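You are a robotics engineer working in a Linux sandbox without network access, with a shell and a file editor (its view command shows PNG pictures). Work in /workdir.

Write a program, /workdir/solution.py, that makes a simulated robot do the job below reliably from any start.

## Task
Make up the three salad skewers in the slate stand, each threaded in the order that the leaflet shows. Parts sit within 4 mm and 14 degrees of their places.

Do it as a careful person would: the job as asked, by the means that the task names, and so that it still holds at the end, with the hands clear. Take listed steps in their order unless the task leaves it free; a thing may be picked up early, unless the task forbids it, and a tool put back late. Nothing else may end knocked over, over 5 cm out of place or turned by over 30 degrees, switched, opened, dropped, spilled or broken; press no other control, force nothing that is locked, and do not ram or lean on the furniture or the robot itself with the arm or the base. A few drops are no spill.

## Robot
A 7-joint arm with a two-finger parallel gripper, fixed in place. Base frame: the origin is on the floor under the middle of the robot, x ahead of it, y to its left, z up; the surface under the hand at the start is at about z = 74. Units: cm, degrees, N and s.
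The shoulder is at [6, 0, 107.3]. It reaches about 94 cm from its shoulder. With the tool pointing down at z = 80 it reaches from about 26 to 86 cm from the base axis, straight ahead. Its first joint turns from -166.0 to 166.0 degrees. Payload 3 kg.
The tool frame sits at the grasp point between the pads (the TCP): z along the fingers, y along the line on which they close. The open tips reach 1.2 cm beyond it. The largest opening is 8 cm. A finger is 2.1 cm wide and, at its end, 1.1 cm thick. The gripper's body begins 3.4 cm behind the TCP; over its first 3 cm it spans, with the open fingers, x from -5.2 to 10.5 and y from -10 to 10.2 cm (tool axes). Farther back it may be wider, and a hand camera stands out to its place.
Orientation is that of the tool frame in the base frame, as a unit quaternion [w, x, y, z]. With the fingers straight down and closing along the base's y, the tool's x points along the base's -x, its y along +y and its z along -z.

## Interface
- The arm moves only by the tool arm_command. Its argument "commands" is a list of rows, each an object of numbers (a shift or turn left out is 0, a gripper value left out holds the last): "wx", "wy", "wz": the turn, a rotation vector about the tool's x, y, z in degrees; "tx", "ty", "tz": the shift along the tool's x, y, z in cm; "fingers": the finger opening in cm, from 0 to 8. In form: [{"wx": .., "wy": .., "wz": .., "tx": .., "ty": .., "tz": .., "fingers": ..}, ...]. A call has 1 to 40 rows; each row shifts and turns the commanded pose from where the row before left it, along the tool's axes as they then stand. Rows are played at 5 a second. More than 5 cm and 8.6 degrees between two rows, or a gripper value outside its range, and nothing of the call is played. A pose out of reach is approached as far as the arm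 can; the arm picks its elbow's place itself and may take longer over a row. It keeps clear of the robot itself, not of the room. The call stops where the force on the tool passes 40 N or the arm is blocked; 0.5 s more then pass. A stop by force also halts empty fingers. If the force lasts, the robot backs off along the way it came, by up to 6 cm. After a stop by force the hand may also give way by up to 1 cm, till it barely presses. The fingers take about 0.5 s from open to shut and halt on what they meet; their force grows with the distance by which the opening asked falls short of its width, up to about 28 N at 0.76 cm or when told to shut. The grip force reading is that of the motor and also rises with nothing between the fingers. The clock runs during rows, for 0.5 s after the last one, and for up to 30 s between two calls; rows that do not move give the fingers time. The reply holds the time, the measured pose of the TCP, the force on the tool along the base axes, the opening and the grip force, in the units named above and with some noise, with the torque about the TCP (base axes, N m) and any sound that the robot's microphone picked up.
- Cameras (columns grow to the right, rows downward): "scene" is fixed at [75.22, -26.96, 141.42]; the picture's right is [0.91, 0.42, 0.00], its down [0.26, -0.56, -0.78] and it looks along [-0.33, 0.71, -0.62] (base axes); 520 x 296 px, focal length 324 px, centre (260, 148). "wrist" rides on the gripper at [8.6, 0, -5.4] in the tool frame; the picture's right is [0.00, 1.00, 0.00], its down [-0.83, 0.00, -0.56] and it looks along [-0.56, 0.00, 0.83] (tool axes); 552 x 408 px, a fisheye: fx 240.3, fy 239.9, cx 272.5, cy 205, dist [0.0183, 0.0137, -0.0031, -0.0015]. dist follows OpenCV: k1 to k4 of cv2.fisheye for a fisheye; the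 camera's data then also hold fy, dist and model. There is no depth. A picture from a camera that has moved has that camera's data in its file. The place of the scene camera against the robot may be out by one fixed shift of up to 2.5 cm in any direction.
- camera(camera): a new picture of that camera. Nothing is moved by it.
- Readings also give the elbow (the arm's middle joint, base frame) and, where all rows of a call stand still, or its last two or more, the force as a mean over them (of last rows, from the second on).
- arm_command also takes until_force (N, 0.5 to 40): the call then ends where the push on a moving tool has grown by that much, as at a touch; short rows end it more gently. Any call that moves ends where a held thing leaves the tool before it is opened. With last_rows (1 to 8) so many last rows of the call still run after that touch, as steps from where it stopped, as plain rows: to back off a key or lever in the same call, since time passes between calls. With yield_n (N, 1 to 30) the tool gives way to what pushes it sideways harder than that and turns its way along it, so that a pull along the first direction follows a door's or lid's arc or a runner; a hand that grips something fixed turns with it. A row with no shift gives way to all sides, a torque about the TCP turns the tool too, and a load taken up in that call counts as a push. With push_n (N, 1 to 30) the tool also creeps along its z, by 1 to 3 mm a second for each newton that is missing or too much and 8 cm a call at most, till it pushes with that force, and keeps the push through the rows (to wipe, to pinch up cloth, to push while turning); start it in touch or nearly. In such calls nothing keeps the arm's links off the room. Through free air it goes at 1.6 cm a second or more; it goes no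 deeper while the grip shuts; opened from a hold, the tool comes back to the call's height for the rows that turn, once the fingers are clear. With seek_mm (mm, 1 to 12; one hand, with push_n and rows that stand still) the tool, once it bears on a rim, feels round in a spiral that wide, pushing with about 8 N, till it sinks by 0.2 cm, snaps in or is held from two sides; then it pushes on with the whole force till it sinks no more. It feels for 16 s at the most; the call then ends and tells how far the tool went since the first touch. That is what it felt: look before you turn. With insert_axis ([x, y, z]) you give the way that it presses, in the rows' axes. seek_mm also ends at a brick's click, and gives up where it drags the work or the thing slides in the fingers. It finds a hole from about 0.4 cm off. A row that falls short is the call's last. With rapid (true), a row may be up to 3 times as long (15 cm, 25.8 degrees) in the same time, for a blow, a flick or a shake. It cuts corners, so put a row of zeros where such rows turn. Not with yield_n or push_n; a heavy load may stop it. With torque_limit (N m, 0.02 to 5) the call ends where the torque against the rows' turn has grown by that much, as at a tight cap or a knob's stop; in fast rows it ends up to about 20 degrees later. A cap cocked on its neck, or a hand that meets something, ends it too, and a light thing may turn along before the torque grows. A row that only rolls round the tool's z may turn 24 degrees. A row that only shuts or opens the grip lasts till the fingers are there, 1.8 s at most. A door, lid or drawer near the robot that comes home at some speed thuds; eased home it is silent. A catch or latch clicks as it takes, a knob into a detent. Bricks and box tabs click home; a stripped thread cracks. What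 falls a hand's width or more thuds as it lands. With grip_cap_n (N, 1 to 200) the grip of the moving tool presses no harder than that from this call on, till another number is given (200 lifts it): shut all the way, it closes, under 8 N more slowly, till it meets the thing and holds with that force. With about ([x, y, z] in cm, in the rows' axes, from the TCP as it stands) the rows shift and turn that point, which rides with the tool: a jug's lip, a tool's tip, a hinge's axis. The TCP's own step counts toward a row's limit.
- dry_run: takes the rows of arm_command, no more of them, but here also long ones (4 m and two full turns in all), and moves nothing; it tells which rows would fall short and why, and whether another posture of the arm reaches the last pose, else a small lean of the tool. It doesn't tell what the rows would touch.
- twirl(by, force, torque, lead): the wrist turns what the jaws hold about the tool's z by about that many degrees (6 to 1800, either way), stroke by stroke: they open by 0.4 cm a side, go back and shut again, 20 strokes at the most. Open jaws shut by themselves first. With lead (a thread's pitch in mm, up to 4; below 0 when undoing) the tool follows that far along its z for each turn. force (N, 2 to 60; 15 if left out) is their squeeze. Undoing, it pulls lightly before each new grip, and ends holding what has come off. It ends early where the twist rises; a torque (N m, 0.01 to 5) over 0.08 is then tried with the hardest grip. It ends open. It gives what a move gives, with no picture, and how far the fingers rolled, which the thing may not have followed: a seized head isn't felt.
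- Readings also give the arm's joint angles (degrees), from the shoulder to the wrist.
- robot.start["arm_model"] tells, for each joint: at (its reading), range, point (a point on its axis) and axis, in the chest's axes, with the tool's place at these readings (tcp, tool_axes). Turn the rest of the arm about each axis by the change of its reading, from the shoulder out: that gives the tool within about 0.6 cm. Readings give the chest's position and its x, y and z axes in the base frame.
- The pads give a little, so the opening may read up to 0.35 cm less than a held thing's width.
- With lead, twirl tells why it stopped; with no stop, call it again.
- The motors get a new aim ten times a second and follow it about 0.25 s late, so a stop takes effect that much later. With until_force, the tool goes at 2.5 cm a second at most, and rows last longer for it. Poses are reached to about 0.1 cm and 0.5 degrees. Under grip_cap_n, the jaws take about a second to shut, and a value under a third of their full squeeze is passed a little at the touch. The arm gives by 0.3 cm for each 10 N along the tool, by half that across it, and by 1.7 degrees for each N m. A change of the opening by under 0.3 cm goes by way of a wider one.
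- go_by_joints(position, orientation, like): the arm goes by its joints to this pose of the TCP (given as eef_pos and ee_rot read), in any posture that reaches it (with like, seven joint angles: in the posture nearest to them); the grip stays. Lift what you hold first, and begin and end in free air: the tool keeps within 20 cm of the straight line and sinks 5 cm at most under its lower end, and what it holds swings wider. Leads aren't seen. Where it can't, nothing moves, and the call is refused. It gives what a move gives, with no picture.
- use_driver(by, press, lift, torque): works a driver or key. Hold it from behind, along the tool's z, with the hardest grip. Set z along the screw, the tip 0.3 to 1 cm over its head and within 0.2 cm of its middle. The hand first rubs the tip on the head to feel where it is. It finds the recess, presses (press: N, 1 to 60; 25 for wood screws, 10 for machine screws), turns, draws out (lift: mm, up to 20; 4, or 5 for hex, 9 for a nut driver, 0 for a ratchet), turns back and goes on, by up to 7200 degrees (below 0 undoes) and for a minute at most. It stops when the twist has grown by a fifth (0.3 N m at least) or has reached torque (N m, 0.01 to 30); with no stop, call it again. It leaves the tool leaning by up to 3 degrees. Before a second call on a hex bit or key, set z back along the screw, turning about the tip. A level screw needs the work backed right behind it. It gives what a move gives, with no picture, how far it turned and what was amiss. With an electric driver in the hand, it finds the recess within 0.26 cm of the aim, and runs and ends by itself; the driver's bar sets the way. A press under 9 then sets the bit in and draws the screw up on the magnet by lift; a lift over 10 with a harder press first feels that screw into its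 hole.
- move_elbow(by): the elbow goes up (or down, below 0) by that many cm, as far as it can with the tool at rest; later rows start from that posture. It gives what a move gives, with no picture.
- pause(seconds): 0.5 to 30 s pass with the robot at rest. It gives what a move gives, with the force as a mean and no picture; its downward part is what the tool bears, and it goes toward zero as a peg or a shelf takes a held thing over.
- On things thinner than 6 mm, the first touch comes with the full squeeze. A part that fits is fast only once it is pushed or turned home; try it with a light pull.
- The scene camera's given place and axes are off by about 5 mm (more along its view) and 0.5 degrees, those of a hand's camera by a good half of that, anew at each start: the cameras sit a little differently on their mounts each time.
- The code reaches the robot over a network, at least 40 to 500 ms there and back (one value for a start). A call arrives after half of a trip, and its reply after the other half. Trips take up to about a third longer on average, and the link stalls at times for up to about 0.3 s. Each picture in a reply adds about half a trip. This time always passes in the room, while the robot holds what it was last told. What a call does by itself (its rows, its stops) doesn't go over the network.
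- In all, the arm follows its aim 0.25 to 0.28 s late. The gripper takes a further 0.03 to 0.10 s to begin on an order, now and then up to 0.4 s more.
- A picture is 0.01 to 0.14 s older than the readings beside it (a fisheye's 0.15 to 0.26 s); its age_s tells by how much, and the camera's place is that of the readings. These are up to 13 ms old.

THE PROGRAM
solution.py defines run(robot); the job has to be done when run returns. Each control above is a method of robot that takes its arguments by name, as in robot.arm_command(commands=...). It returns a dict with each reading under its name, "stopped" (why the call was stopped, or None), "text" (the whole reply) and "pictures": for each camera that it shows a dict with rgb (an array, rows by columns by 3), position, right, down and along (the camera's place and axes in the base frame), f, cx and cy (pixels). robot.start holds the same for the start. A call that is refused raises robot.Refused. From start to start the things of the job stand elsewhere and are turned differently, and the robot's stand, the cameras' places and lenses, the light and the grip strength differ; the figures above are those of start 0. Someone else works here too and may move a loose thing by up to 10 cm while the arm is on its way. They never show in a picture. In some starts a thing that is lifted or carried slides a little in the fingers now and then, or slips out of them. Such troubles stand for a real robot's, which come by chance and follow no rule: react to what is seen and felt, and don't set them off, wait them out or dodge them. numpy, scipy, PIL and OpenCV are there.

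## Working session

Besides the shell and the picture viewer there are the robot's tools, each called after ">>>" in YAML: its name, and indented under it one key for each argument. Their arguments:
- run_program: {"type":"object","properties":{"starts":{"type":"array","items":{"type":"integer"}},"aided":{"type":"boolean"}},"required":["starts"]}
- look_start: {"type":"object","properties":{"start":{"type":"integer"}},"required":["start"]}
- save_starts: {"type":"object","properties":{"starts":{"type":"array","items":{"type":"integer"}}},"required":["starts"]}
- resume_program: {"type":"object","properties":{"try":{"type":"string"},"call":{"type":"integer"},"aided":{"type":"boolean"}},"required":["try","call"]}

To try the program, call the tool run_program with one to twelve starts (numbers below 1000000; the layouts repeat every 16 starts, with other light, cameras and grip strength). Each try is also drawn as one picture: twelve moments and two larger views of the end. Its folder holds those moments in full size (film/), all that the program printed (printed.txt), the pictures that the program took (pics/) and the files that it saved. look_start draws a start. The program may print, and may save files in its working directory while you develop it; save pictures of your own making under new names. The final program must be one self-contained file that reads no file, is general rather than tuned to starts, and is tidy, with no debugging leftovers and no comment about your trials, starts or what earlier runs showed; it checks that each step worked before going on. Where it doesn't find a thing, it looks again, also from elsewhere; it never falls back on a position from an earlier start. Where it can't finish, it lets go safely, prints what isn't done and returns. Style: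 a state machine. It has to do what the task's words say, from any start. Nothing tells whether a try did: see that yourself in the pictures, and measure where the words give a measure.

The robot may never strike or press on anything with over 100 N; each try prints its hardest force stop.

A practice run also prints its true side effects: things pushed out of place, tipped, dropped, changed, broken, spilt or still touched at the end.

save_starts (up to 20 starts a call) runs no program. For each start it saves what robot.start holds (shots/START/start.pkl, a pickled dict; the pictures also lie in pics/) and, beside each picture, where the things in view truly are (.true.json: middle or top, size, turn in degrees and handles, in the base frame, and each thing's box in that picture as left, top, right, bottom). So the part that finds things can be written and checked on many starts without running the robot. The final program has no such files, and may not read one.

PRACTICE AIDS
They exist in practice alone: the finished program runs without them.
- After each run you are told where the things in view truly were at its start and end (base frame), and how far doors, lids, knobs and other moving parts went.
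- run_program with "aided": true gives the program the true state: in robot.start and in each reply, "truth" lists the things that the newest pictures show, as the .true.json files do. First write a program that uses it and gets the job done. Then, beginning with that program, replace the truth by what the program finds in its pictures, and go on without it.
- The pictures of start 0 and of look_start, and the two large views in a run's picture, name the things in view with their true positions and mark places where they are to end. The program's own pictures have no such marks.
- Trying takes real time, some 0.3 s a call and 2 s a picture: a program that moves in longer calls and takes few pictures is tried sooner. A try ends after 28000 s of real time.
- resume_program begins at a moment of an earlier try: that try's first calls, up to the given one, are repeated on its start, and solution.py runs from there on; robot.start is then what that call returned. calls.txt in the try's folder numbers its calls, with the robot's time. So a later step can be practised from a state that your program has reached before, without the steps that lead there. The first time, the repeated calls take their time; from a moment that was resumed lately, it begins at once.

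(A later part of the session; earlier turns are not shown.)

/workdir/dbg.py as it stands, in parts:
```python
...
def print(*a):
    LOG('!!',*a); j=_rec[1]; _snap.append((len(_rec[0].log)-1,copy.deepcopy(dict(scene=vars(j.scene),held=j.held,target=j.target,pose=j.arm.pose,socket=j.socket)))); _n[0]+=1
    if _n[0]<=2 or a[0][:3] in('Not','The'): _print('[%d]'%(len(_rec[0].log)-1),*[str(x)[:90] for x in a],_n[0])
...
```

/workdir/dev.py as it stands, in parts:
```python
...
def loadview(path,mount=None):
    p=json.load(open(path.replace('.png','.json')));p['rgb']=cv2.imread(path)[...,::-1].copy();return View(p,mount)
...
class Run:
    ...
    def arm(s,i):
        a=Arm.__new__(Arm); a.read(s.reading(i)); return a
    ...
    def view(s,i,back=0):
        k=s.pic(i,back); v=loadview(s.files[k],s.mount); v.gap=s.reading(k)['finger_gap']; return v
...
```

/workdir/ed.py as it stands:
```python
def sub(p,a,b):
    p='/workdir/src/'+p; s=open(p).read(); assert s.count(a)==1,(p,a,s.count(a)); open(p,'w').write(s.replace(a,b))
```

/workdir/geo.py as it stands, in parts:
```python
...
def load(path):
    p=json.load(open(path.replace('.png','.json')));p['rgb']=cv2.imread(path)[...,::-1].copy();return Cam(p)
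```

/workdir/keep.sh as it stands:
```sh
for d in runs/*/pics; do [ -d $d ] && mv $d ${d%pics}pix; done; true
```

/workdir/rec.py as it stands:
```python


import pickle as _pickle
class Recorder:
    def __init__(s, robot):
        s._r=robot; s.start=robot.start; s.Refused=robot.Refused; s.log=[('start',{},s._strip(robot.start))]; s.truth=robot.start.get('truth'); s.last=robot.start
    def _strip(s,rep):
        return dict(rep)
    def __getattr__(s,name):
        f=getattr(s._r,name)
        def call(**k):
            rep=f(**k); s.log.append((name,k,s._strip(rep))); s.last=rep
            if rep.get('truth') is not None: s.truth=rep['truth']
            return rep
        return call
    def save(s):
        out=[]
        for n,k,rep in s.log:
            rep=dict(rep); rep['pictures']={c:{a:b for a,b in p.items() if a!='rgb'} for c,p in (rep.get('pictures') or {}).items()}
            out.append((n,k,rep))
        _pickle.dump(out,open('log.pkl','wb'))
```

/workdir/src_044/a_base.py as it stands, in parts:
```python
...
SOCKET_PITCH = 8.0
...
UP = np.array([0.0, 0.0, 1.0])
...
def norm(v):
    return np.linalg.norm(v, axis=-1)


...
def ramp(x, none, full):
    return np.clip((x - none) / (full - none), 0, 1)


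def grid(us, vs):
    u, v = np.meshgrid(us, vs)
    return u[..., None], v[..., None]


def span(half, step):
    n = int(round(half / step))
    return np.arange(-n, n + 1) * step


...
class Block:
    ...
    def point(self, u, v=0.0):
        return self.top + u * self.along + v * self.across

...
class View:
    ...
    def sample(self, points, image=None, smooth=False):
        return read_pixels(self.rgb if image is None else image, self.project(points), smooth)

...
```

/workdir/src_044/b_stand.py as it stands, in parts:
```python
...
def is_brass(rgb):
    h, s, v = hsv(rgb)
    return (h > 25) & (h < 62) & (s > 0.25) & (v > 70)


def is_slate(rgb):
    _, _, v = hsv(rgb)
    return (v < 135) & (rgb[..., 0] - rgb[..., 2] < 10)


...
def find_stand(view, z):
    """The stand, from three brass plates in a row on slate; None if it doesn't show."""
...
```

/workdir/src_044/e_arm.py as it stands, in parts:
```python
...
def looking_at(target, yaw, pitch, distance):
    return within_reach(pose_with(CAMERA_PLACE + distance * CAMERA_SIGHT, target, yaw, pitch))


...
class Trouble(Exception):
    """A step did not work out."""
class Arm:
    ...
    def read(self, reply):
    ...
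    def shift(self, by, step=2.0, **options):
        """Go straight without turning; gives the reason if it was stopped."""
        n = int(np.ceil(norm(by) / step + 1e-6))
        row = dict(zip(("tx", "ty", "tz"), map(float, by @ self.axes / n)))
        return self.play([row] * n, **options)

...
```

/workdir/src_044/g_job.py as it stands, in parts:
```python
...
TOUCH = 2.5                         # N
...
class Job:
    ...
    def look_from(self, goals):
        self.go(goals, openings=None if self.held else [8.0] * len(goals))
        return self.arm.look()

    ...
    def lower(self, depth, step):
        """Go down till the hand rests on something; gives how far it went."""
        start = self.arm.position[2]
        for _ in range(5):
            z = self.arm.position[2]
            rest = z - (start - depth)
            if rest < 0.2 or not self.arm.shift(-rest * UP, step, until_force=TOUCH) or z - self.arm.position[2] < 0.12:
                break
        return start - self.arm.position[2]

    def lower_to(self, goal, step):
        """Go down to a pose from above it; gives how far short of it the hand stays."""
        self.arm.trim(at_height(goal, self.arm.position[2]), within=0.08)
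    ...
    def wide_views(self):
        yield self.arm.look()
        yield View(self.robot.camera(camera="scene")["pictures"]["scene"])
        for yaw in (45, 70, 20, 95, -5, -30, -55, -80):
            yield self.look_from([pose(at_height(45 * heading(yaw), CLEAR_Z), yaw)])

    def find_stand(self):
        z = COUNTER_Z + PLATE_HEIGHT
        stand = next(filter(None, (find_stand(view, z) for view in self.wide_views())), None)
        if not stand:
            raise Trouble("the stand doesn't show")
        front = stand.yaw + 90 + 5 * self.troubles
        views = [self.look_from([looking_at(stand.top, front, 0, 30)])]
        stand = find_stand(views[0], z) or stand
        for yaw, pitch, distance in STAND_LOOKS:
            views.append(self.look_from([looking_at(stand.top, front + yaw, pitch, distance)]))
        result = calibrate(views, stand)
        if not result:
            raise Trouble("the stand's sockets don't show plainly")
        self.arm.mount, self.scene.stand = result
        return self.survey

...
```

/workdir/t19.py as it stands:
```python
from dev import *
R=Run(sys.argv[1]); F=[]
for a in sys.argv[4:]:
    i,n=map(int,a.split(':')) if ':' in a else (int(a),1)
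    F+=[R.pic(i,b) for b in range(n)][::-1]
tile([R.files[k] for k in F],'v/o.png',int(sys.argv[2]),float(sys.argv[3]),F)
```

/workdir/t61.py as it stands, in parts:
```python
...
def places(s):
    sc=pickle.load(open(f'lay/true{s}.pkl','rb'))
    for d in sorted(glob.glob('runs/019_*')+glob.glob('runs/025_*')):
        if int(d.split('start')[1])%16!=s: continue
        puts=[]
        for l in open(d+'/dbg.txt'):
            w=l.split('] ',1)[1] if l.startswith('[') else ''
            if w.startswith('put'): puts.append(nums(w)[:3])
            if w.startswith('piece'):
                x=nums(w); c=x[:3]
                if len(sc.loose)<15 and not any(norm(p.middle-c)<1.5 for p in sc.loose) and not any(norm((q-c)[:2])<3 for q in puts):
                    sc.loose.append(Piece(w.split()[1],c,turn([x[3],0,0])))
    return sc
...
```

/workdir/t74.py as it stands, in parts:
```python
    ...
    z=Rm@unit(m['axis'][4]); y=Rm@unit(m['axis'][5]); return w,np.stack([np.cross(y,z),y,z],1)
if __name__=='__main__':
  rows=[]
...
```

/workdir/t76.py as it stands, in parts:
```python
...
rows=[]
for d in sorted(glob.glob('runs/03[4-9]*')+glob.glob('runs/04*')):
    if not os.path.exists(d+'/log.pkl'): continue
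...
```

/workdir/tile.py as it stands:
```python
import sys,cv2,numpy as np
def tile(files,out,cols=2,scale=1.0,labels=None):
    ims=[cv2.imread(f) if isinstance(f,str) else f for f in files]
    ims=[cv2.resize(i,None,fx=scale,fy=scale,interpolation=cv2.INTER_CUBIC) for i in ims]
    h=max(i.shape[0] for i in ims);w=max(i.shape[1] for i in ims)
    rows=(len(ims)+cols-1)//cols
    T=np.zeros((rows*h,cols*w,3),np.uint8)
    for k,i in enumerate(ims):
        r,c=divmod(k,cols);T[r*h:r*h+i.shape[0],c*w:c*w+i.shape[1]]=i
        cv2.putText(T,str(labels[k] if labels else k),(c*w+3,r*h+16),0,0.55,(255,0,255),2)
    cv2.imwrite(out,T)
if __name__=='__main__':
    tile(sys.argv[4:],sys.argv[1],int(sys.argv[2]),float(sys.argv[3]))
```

```bash
cd /workdir; sh keep.sh; grep -h -E '!!|square|search' runs/044_*/dbg.txt | grep -v 'made up' | cut -c1-150; grep -h twist runs/044_*/dbg.txt | awk '{print $NF}' | grep -v -E '^-?0.00' | sort -n | tr '\n' ' '; echo; grep -B3 -A5 'fingers met' runs/044_start500/dbg.txt | cut -c1-170; python - <<'E'
from dev import *
R=Run('044_start500')
for i in range(186,196):
    n,k,rep=R.L[i]
    if n=='arm_command': print(i,len(k['commands']),k.get('until_force'),np.array(rep['eef_pos']),rep['finger_gap'],np.array(rep['wrist_force']),np.array(rep['torque']),np.array(rep['joint angles']),rep['stopped'],re.findall('out of reach.*',rep['text']))
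    else: print(i,n)
E
python t19.py 044_start501 3 1.0 19:6; cp v/o.png v/a.png; python t19.py 044_start500 3 1.0 192:3; cp v/o.png v/b.png
```

```text
[192 p43] !! take_piece: the fingers met something beside the carrot
[19 p7] !! find_stand: the stand's sockets don't show plainly
[157 p33] !! plant_skewer: the held thing touches too early
[150 p49] search {'cheese': 1} [('car', array([52.36, 31.55, 76.2 ]), 0.04), ('car', array([55.22, 39.32, 76.2 ]), 0.05), ('car', array([57.09, 20.05,
-2.22 -2.22 -1.11 -1.11 -1.11 -0.56 -0.56 -0.56 -0.56 -0.56 -0.56 -0.56 -0.56 -0.56 0.56 0.56 0.56 0.56 1.11 1.11 1.11 1.11 1.11 1.67 1.67 1.67 1.67 
[182 p40] twist 0.00
[188 p42] piece carrot [33.75 34.02 75.85] 0.00 2 2.00
[190 p42] grasp [33.75 34.09 76.65 90.   -5.  ] 3.79 nan
[192 p43] !! take_piece: the fingers met something beside the carrot
[200 p45] piece carrot [45.47 20.88 75.85] 0.00 2 2.00
[202 p45] grasp [ 45.47  20.88  76.55 180.     0.  ] 3.80 nan
[213 p48] rod [-0.04 -0.04 12.64] held [0.04 0.   0.55] [ 0.   -0.01  0.18] [-0.   0.  -0.3]
[222 p48] feel 0.00 0.00 0.00 3.67 3.60
[231 p51] check [1. 1.]
186 dry_run
187 16 None [33.88 35.   81.67] 7.98 [-1.1 -0.1  0.1] [0.   0.01 0.01] [ 35.3  14.2  14.1 149.7  -5.8  12.1 -20.8] None []
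188 camera
189 dry_run
190 7 None [33.74 34.12 80.5 ] 5.29 [0.  0.2 0.5] [ 0.01 -0.01  0.01] [ 37.9  16.2  11.6 145.  -16.3  24.1 -25.5] None []
191 camera
192 10 2.5 [33.83 34.13 76.95] 3.79 [-0.2  0.4 -0.4] [-0.01  0.   -0.01] [ 40.   22.4   8.6 143.3 -20.4  19.6 -22.3] None []
193 5 None [33.83 34.13 76.88] 3.79 [-0.3 -0.1 -0.6] [ 0.05  0.   -0.01] [ 40.   22.6   8.6 143.3 -20.5  19.5 -22.2] None []
194 9 None [33.63 33.99 93.84] 3.79 [-0.2  0.2  0. ] [ 0.06 -0.04  0.  ] [ 35.1  -4.8  16.7 145.   -2.6  43.6 -36.2] None []
195 dry_run
```

View /workdir/v/a.png

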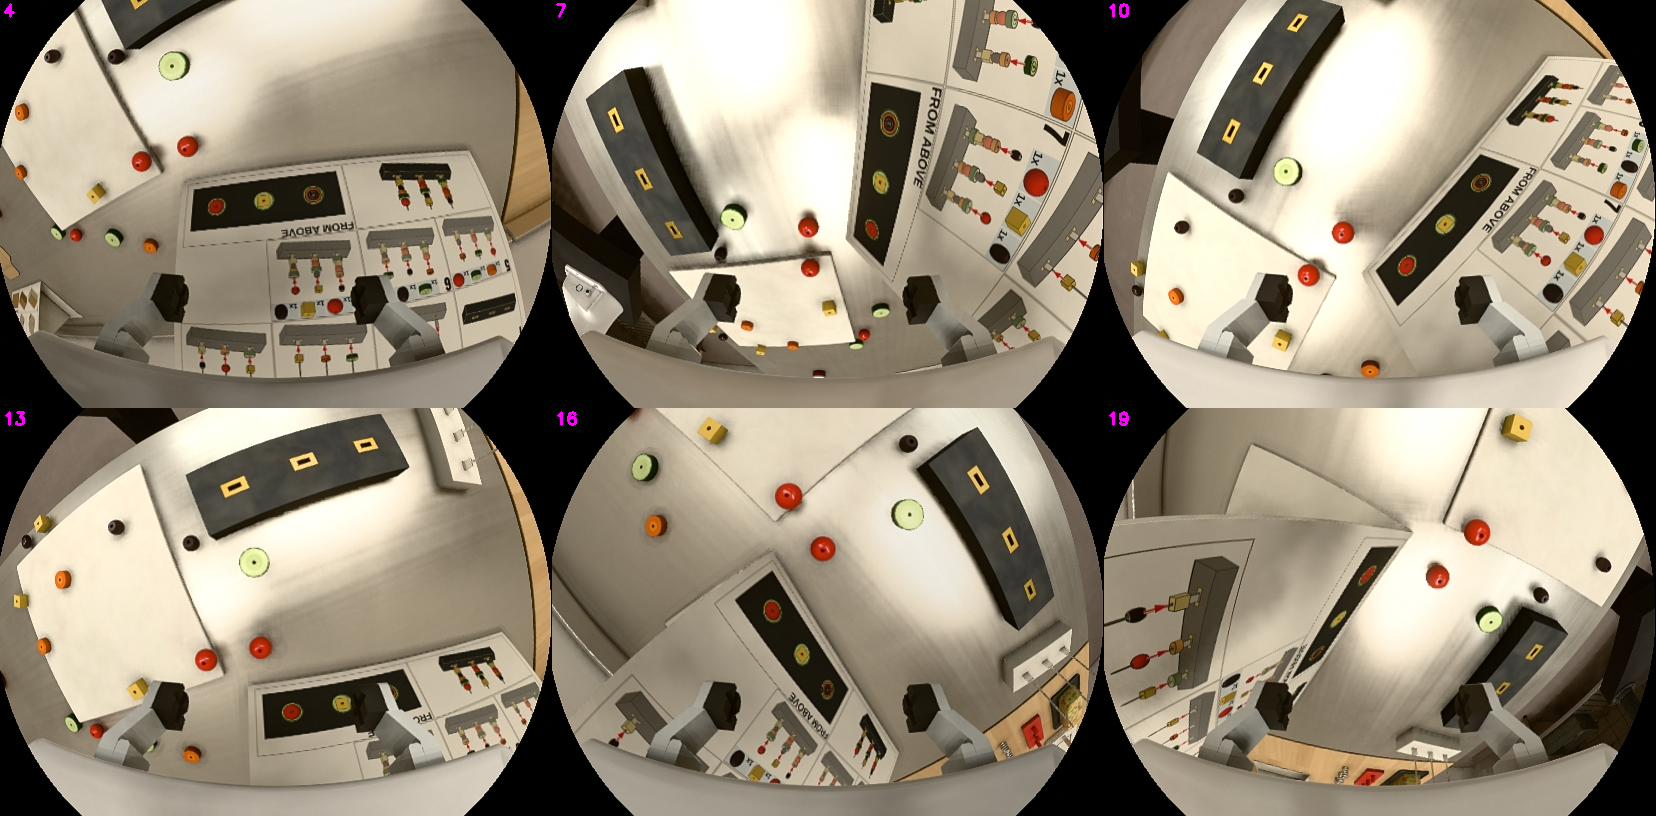

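View /workdir/v/b.png

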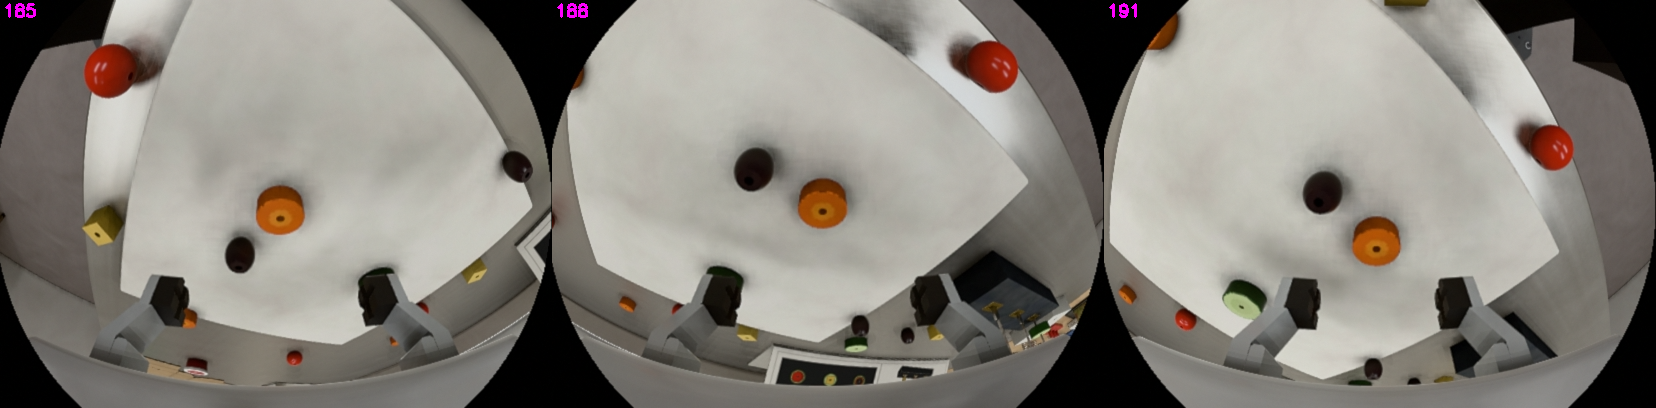

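```bash
cd /workdir; cat src/b_stand.py; python - <<'E'
from dev import *
R=Run('044_start501')
print([(i,l[0],l[1].get('camera')) for i,l in enumerate(R.L[:24]) if l[0]=='camera'])
for i in (1,4): print(i,find_stand(loadview(R.files[i]),77.3))
f=sorted(glob.glob(R.d+'/pix/*scene.png')); print(f)
for x in f: print(find_stand(loadview(x),77.3))
for i in (3,6,9,12,15,18): print(R.arm(i).pose)
tile([R.files[1],f[-1]],'v/o.png',2,1.5,[1,2])
E
```

```text
# ---------------------------------------------------------------- the stand

def is_brass(rgb):
    h, s, v = hsv(rgb)
    return (h > 25) & (h < 62) & (s > 0.25) & (v > 70)


def is_slate(rgb):
    _, _, v = hsv(rgb)
    return (v < 135) & (rgb[..., 0] - rgb[..., 2] < 10)


def stand_at(middle, yaw):
    """The stand with its long axis pointing to the right, as seen from the robot."""
    if heading(yaw + 90) @ at_height(middle, 0) < 0:
        yaw += 180
    return Block(np.array(middle, float), wrap(yaw), STAND_SIZE)


def stand_match(view, stand):
    """How much of the slate is where it should be, times how little there is around it."""
    u, v = grid(span(11, 1), np.array([-2.9, -2.2, 2.2, 2.9]))
    top = stand.point(u, v)
    u, v = grid(span(11, 1), np.array([-7.5, 7.5]))
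    around = stand.point(u, v)
    seen, seen_around = view.shows(top), view.shows(around)
    if seen.mean() < 0.6 or not seen_around.any():
        return 0.0
    slate = view.sample(top)[seen]
    lighter = view.sample(around)[seen_around].mean(-1) > 1.25 * np.median(slate.mean(-1))
    return is_slate(slate).mean() * min(1.0, 1.5 * lighter.mean())


def find_stand(view, z):
    """The stand, from three brass plates in a row on slate; None if it doesn't show."""
    spots = []
    for pixels in blobs(is_brass(view.rgb) & view.shows_pixels(pixel_grid(view)), 3):
        points = view.on_level(pixels, z)
        if np.ptp(points, axis=0).max() < 6 and norm(points.mean(0)[:2]) < 110:
            spots.append(points.mean(0))
    best, best_score = None, 0.6
    for a, b in itertools.combinations(spots, 2):
        if abs(norm(a - b) - 2 * SOCKET_PITCH) > 1.5:
            continue
        middle = (a + b) / 2
        miss = min(norm(spot - middle) for spot in spots)
        if miss < 1.2:
            stand = stand_at(middle, bearing(b - a))
            score = stand_match(view, stand) - 0.1 * miss
            if score > best_score:
                best, best_score = stand, score
    return best


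def pixel_grid(view):
    rows, cols = np.indices(view.raw.shape[:2])
    return np.stack([cols, rows], -1)


def plate_pixel(view, stand, socket):
    """Where the middle of an empty socket's plate shows in a view, or None."""
    u, v = grid(span(2.9, 0.04), span(2.3, 0.04))
    points = stand.point((socket - 1) * SOCKET_PITCH + u, v)
    if not view.shows(points[::10, ::10]).all():
        return None
    red = view.sample(points, smooth=True)[..., 0]
    patches = blobs(red > np.percentile(red, (50, 93)).mean(), 500)
    if not patches:
        return None
    plate = np.zeros(red.shape, bool)
    plate[tuple(max(patches, key=len).T[::-1])] = True
    distance = ndimage.distance_transform_edt(~ndimage.binary_fill_holes(plate))
    level = (np.median(red[plate]) + np.median(red[(distance > 5) & (distance < 10)])) / 2
    plate = ndimage.binary_fill_holes((red > level) & (distance < 4))
    area = plate.sum() * 0.04 ** 2
    if not 0.8 < area / np.prod(PLATE_SIZE) < 1.25:
        return None
    return view.project(points[plate].mean(0))


def calibrate(views, stand):
    """Fit the camera's mount and the stand's place to the plates as seen from several sides."""
    def unpack(x):
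        for view in views:
            view.correct(x[:6])
        return stand_at(x[6:9], x[9])

    def errors(x):
        block = unpack(x)
        misses = [view.project(block.point((k - 1) * SOCKET_PITCH)) - uv for view, k, uv in seen]
        return np.r_[np.ravel(misses) / 0.2, x[:6] / 0.3]

    x = np.r_[np.zeros(6), stand.top, stand.yaw]
    for _ in range(3):
        block = unpack(x)
        seen = [(view, k, plate_pixel(view, block, k)) for view in views for k in range(3)]
        seen = [s for s in seen if s[2] is not None]
        if len(seen) < 2 * len(views):
            return None
        fit = least_squares(errors, x, loss="soft_l1")
        x = fit.x
    if np.median(np.abs(fit.fun[:-6])) > 2.0:
        return None
    return x[:6], unpack(x)
[(1, 'camera', 'wrist'), (4, 'camera', 'wrist'), (7, 'camera', 'wrist'), (10, 'camera', 'wrist'), (13, 'camera', 'wrist'), (16, 'camera', 'wrist'), (19, 'camera', 'wrist'), (22, 'camera', 'wrist'), (23, 'camera', 'scene')]
1 Block(top=array([45.59, 72.96, 77.3 ]), yaw=-67.56064919501164, size=(24.8, 7.8, 3.2))
4 None
['/workdir/runs/044_start501/pix/000_scene.png', '/workdir/runs/044_start501/pix/026_scene.png']
Block(top=array([21.3 , 58.15, 77.3 ]), yaw=-44.568460232970665, size=(24.8, 7.8, 3.2))
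Block(top=array([21.28, 58.19, 77.3 ]), yaw=-44.84511382275639, size=(24.8, 7.8, 3.2))
[38.14 69.69 96.72 22.26  0.11]
[ 38.79  69.79  93.21 -57.49  -0.15]
[ 43.55  63.89  93.14 -17.47 -29.66]
[ 39.79  60.39  93.33  22.65 -24.95]
[ 42.36  64.48  93.38  92.1  -10.22]
[ 47.24  65.25  93.04 152.59  -0.  ]
```

View /workdir/v/o.png

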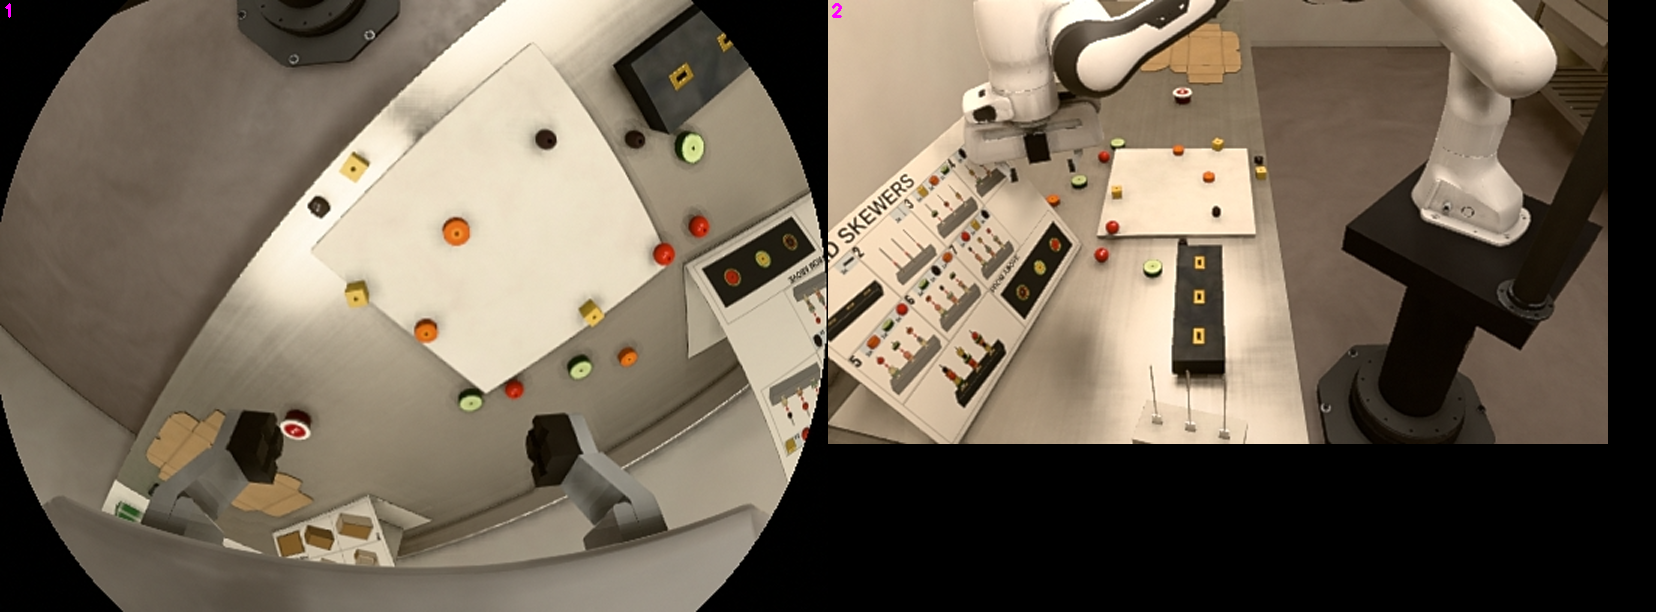

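```bash
cd /workdir; cat > t78.py <<'E'
from dev import *
import multiprocessing as mp
def brass(view,stand):
    u,v=grid(span(1.3,.1),span(.7,.1))
    return [float(is_brass(view.sample(stand.point(k*SOCKET_PITCH+u,v))).mean()) for k in(-1,0,1)]
TR={s:pickle.load(open(f'lay/true{s}.pkl','rb')).stand for s in range(16)}
def one(a):
    kind,f,n=a; v=loadview(f); st=find_stand(v,77.3)
    if not st: return kind,f,'none',None
    return kind,f,'ok' if norm(st.top-TR[n%16].top)<5 else 'FALSE',min(brass(v,st))
J=[]; seen=set()
for d in sorted(glob.glob('shots/*')):
    n=int(d.split('/')[1]); seen.add(n)
    for c in('wrist','scene'): J+=[(c,f,n) for f in glob.glob(f'{d}/pics/*{c}.png')]
for d in sorted(glob.glob('runs/03[3-9]*')+glob.glob('runs/04*')):
    n=int(d.split('start')[1]); F=sorted(glob.glob(d+'/pix/*wrist.png'),key=lambda f:int(os.path.basename(f).split('_')[0]))
    if len(F)<4: continue
    if n not in seen: J+=[('wrist',F[0],n),('scene',d+'/pix/000_scene.png',n)]
    seen.add(n); J.append(('confirm',F[2],n))
if __name__=='__main__':
    with mp.Pool(2) as P: out=P.map(one,J)
    for k in('wrist','scene','confirm'):
        o=[x for x in out if x[0]==k]; print(k,collections.Counter(x[2] for x in o),'brass ok',np.percentile([x[3] for x in o if x[2]=='ok'],[0,2,10,50]))
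        for x in o:
            if x[2]=='FALSE' or k!='wrist' and x[2]=='none': print('   ',x)
E
time python t78.py | cut -c1-150 | head -60
```

```text
wrist Counter({'ok': 166, 'none': 88, 'FALSE': 2}) brass ok [0.07 0.58 0.83 0.89]
    ('wrist', 'shots/1749/pics/000_wrist.png', 'FALSE', 0.08395061728395062)
    ('wrist', 'shots/303/pics/000_wrist.png', 'FALSE', 0.0962962962962963)
scene Counter({'ok': 252, 'FALSE': 2, 'none': 2}) brass ok [0.29 0.36 0.58 0.87]
    ('scene', 'shots/1749/pics/000_scene.png', 'FALSE', 0.1654320987654321)
    ('scene', 'shots/1781/pics/000_scene.png', 'none', None)
    ('scene', 'shots/294/pics/000_scene.png', 'none', None)
    ('scene', 'shots/9/pics/000_scene.png', 'FALSE', 0.5925925925925926)
confirm Counter({'ok': 93, 'none': 2}) brass ok [0.8  0.81 0.83 0.88]
    ('confirm', 'runs/033_start101/pix/005_wrist.png', 'none', None)
    ('confirm', 'runs/044_start501/pix/004_wrist.png', 'none', None)
real	0m33.021s
user	0m55.190s
sys	0m6.627s
```

```bash
cd /workdir; python - <<'E'
from ed import sub
sub('b_stand.py','''    """How much of the slate is where it should be, times how little there is around it."""
''','''    """How much of the slate and of the plates is where it should be, times how little slate there is around it."""
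''')
sub('b_stand.py','''    return is_slate(slate).mean() * min(1.0, 1.5 * lighter.mean())
''','''    u, v = grid(span(1.3, 0.1), span(0.7, 0.1))
    brass = min(is_brass(view.sample(stand.point(k * SOCKET_PITCH + u, v))).mean() for k in (-1, 0, 1))
    return is_slate(slate).mean() * ramp(brass, 0.1, 0.3) * min(1.0, 1.5 * lighter.mean())
''')
sub('g_job.py','''        stand = next(filter(None, (find_stand(view, z) for view in self.wide_views())), None)
        if not stand:
            raise Trouble("the stand doesn't show")
        front = stand.yaw + 90 + 5 * self.troubles
        views = [self.look_from([looking_at(stand.top, front, 0, 30)])]
        stand = find_stand(views[0], z) or stand
''','''        for guess in filter(None, (find_stand(view, z) for view in self.wide_views())):
            front = guess.yaw + 90 + 5 * self.troubles
            views = [self.look_from([looking_at(guess.top, front, 0, 30)])]
            stand = find_stand(views[0], z)
            if stand and norm(stand.top - guess.top) < 8:
                break
        else:
            raise Trouble("the stand doesn't show")
''')
sub('g_job.py','''            z = self.arm.position[2]
            rest = z - (start - depth)
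            if rest < 0.2 or not self.arm.shift(-rest * UP, step, until_force=TOUCH) or z - self.arm.position[2] < 0.12:
                break
''','''            z = self.arm.position[2]
            rest = z - (start - depth)
            if rest < 0.2:
                break
            self.arm.shift(-rest * UP, step, until_force=TOUCH)
            if z - self.arm.position[2] < 0.12:
                break
''')
E
python t78.py | cut -c1-150; python - <<'E'
from dev import *
print(find_stand(loadview('shots/9/pics/000_scene.png'),77.3), pickle.load(open('lay/true9.pkl','rb')).stand)
print(open('shots/9/pics/000_scene.true.json').read()[:0]); print([t for t in json.load(open('shots/9/pics/000_scene.true.json')) if 'stand' in str(t)])
E
```

```text
wrist Counter({'ok': 165, 'none': 91}) brass ok [0.24 0.72 0.83 0.89]
scene Counter({'ok': 252, 'none': 3, 'FALSE': 1}) brass ok [0.29 0.36 0.58 0.87]
    ('scene', 'shots/1749/pics/000_scene.png', 'none', None)
    ('scene', 'shots/1781/pics/000_scene.png', 'none', None)
    ('scene', 'shots/294/pics/000_scene.png', 'none', None)
    ('scene', 'shots/9/pics/000_scene.png', 'FALSE', 0.5925925925925926)
confirm Counter({'ok': 93, 'none': 2}) brass ok [0.8  0.81 0.83 0.88]
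    ('confirm', 'runs/033_start101/pix/005_wrist.png', 'none', None)
    ('confirm', 'runs/044_start501/pix/004_wrist.png', 'none', None)
Block(top=array([27.33, 55.78, 77.3 ]), yaw=-43.15843740729733, size=(24.8, 7.8, 3.2)) Block(top=array([31.73, 52.93, 77.42]), yaw=np.float64(-44.939774413566965), size=(24.8, 7.8, 3.2))

[]
```

```bash
cd /workdir; python - <<'E'
from ed import sub
sub('g_job.py','''            front = guess.yaw + 90 + 5 * self.troubles
            views = [self.look_from([looking_at(guess.top, front, 0, 30)])]
            stand = find_stand(views[0], z)
            if stand and norm(stand.top - guess.top) < 8:
                break
        else:
            raise Trouble("the stand doesn't show")
''','''            views = [self.look_from([looking_at(guess.top, guess.yaw + 90, 0, 30 + self.troubles)])]
            stand = find_stand(views[0], z)
            if stand:
                break
        else:
            raise Trouble("the stand doesn't show")
        front = stand.yaw + 90 + 5 * self.troubles
''')
E
python - <<'E'
from dev import *
# what is left after an unstopped lowering, and what a following short move does
E=[];F=[]
for d in sorted(glob.glob('runs/04[014]*')):
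    R=Run(d)
    for i,(n,k,rep) in enumerate(R.L):
        if n=='arm_command' and k.get('until_force') and not rep['stopped']:
            a=R.arm(i-1); want=sum(np.array([r['tx'],r['ty'],r['tz']]) for r in k['commands']); want=a.axes@want
            got=np.array(rep['eef_pos'])-a.position; (E if norm(want)>1 else F).append(got[2]-want[2])
print(len(E),np.percentile(E,[0,1,10,50,90,99,100])); print(len(F),np.percentile(F,[0,1,10,50,90,99,100]))
E
```

```text
1360 [-0.34 -0.21 -0.13 -0.01  0.12  0.25  0.37]
6 [-0.02 -0.02 -0.02  0.01  0.05  0.06  0.07]
```

```bash
cd /workdir && ls && cat mkfinal.sh mk.sh keep.sh && wc -l src/*.py
```

```text
cache.pkl
cache.py
cal0.py
collect.py
dbg.py
dev.py
e1.py
e2.py
e3.py
e4.py
e5.py
e6.py
e7.py
e8.py
e9.py
ed.py
geo.py
inject.py
inject2.py
keep.sh
lay
leaf_all.py
lib0.py
mk.sh
mkfinal.sh
pics
rec.py
rect.py
runs
shots
solution.py
src
src_015
src_033
src_035
src_040
src_041
src_044
start0
t1.py
t10.py
t11.py
t12.py
t13.py
t14.py
t15.py
t16.py
t17.py
t18.py
t19.py
t2.py
t20.py
t21.py
t22.py
t23.py
t24.py
t25.py
t26.py
t27.py
t28.py
t29.py
t3.py
t30.py
t31.py
t32.py
t33.py
t34.py
t35.py
t36.py
t37.py
t38.py
t39.py
t4.py
t40.py
t41.py
t42.py
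t43.py
t44.py
t45.py
t46.py
t47.py
t48.py
t49.py
t5.py
t50.py
t51.py
t52.py
t53.py
t54.py
t55.py
t56.py
t57.py
t58.py
t59.py
t6.py
t60.py
t61.py
t62.py
t63.py
t64.py
t65.py
t66.py
t67.py
t68.py
t69.py
t7.py
t70.py
t71.py
t72.py
t73.py
t74.py
t75.py
t76.py
t77.py
t78.py
t8.py
t9.py
tile.py
v
cat src/*.py | grep -v '^ *LOG(' > solution.py
cat src/*.py rec.py "$@" > solution.py
for d in runs/*/pics; do [ -d $d ] && mv $d ${d%pics}pix; done; true
  288 src/a_base.py
  108 src/b_stand.py
  119 src/c_survey.py
  342 src/d_fine.py
  258 src/e_arm.py
  272 src/f_plan.py
  508 src/g_job.py
 1895 total
```

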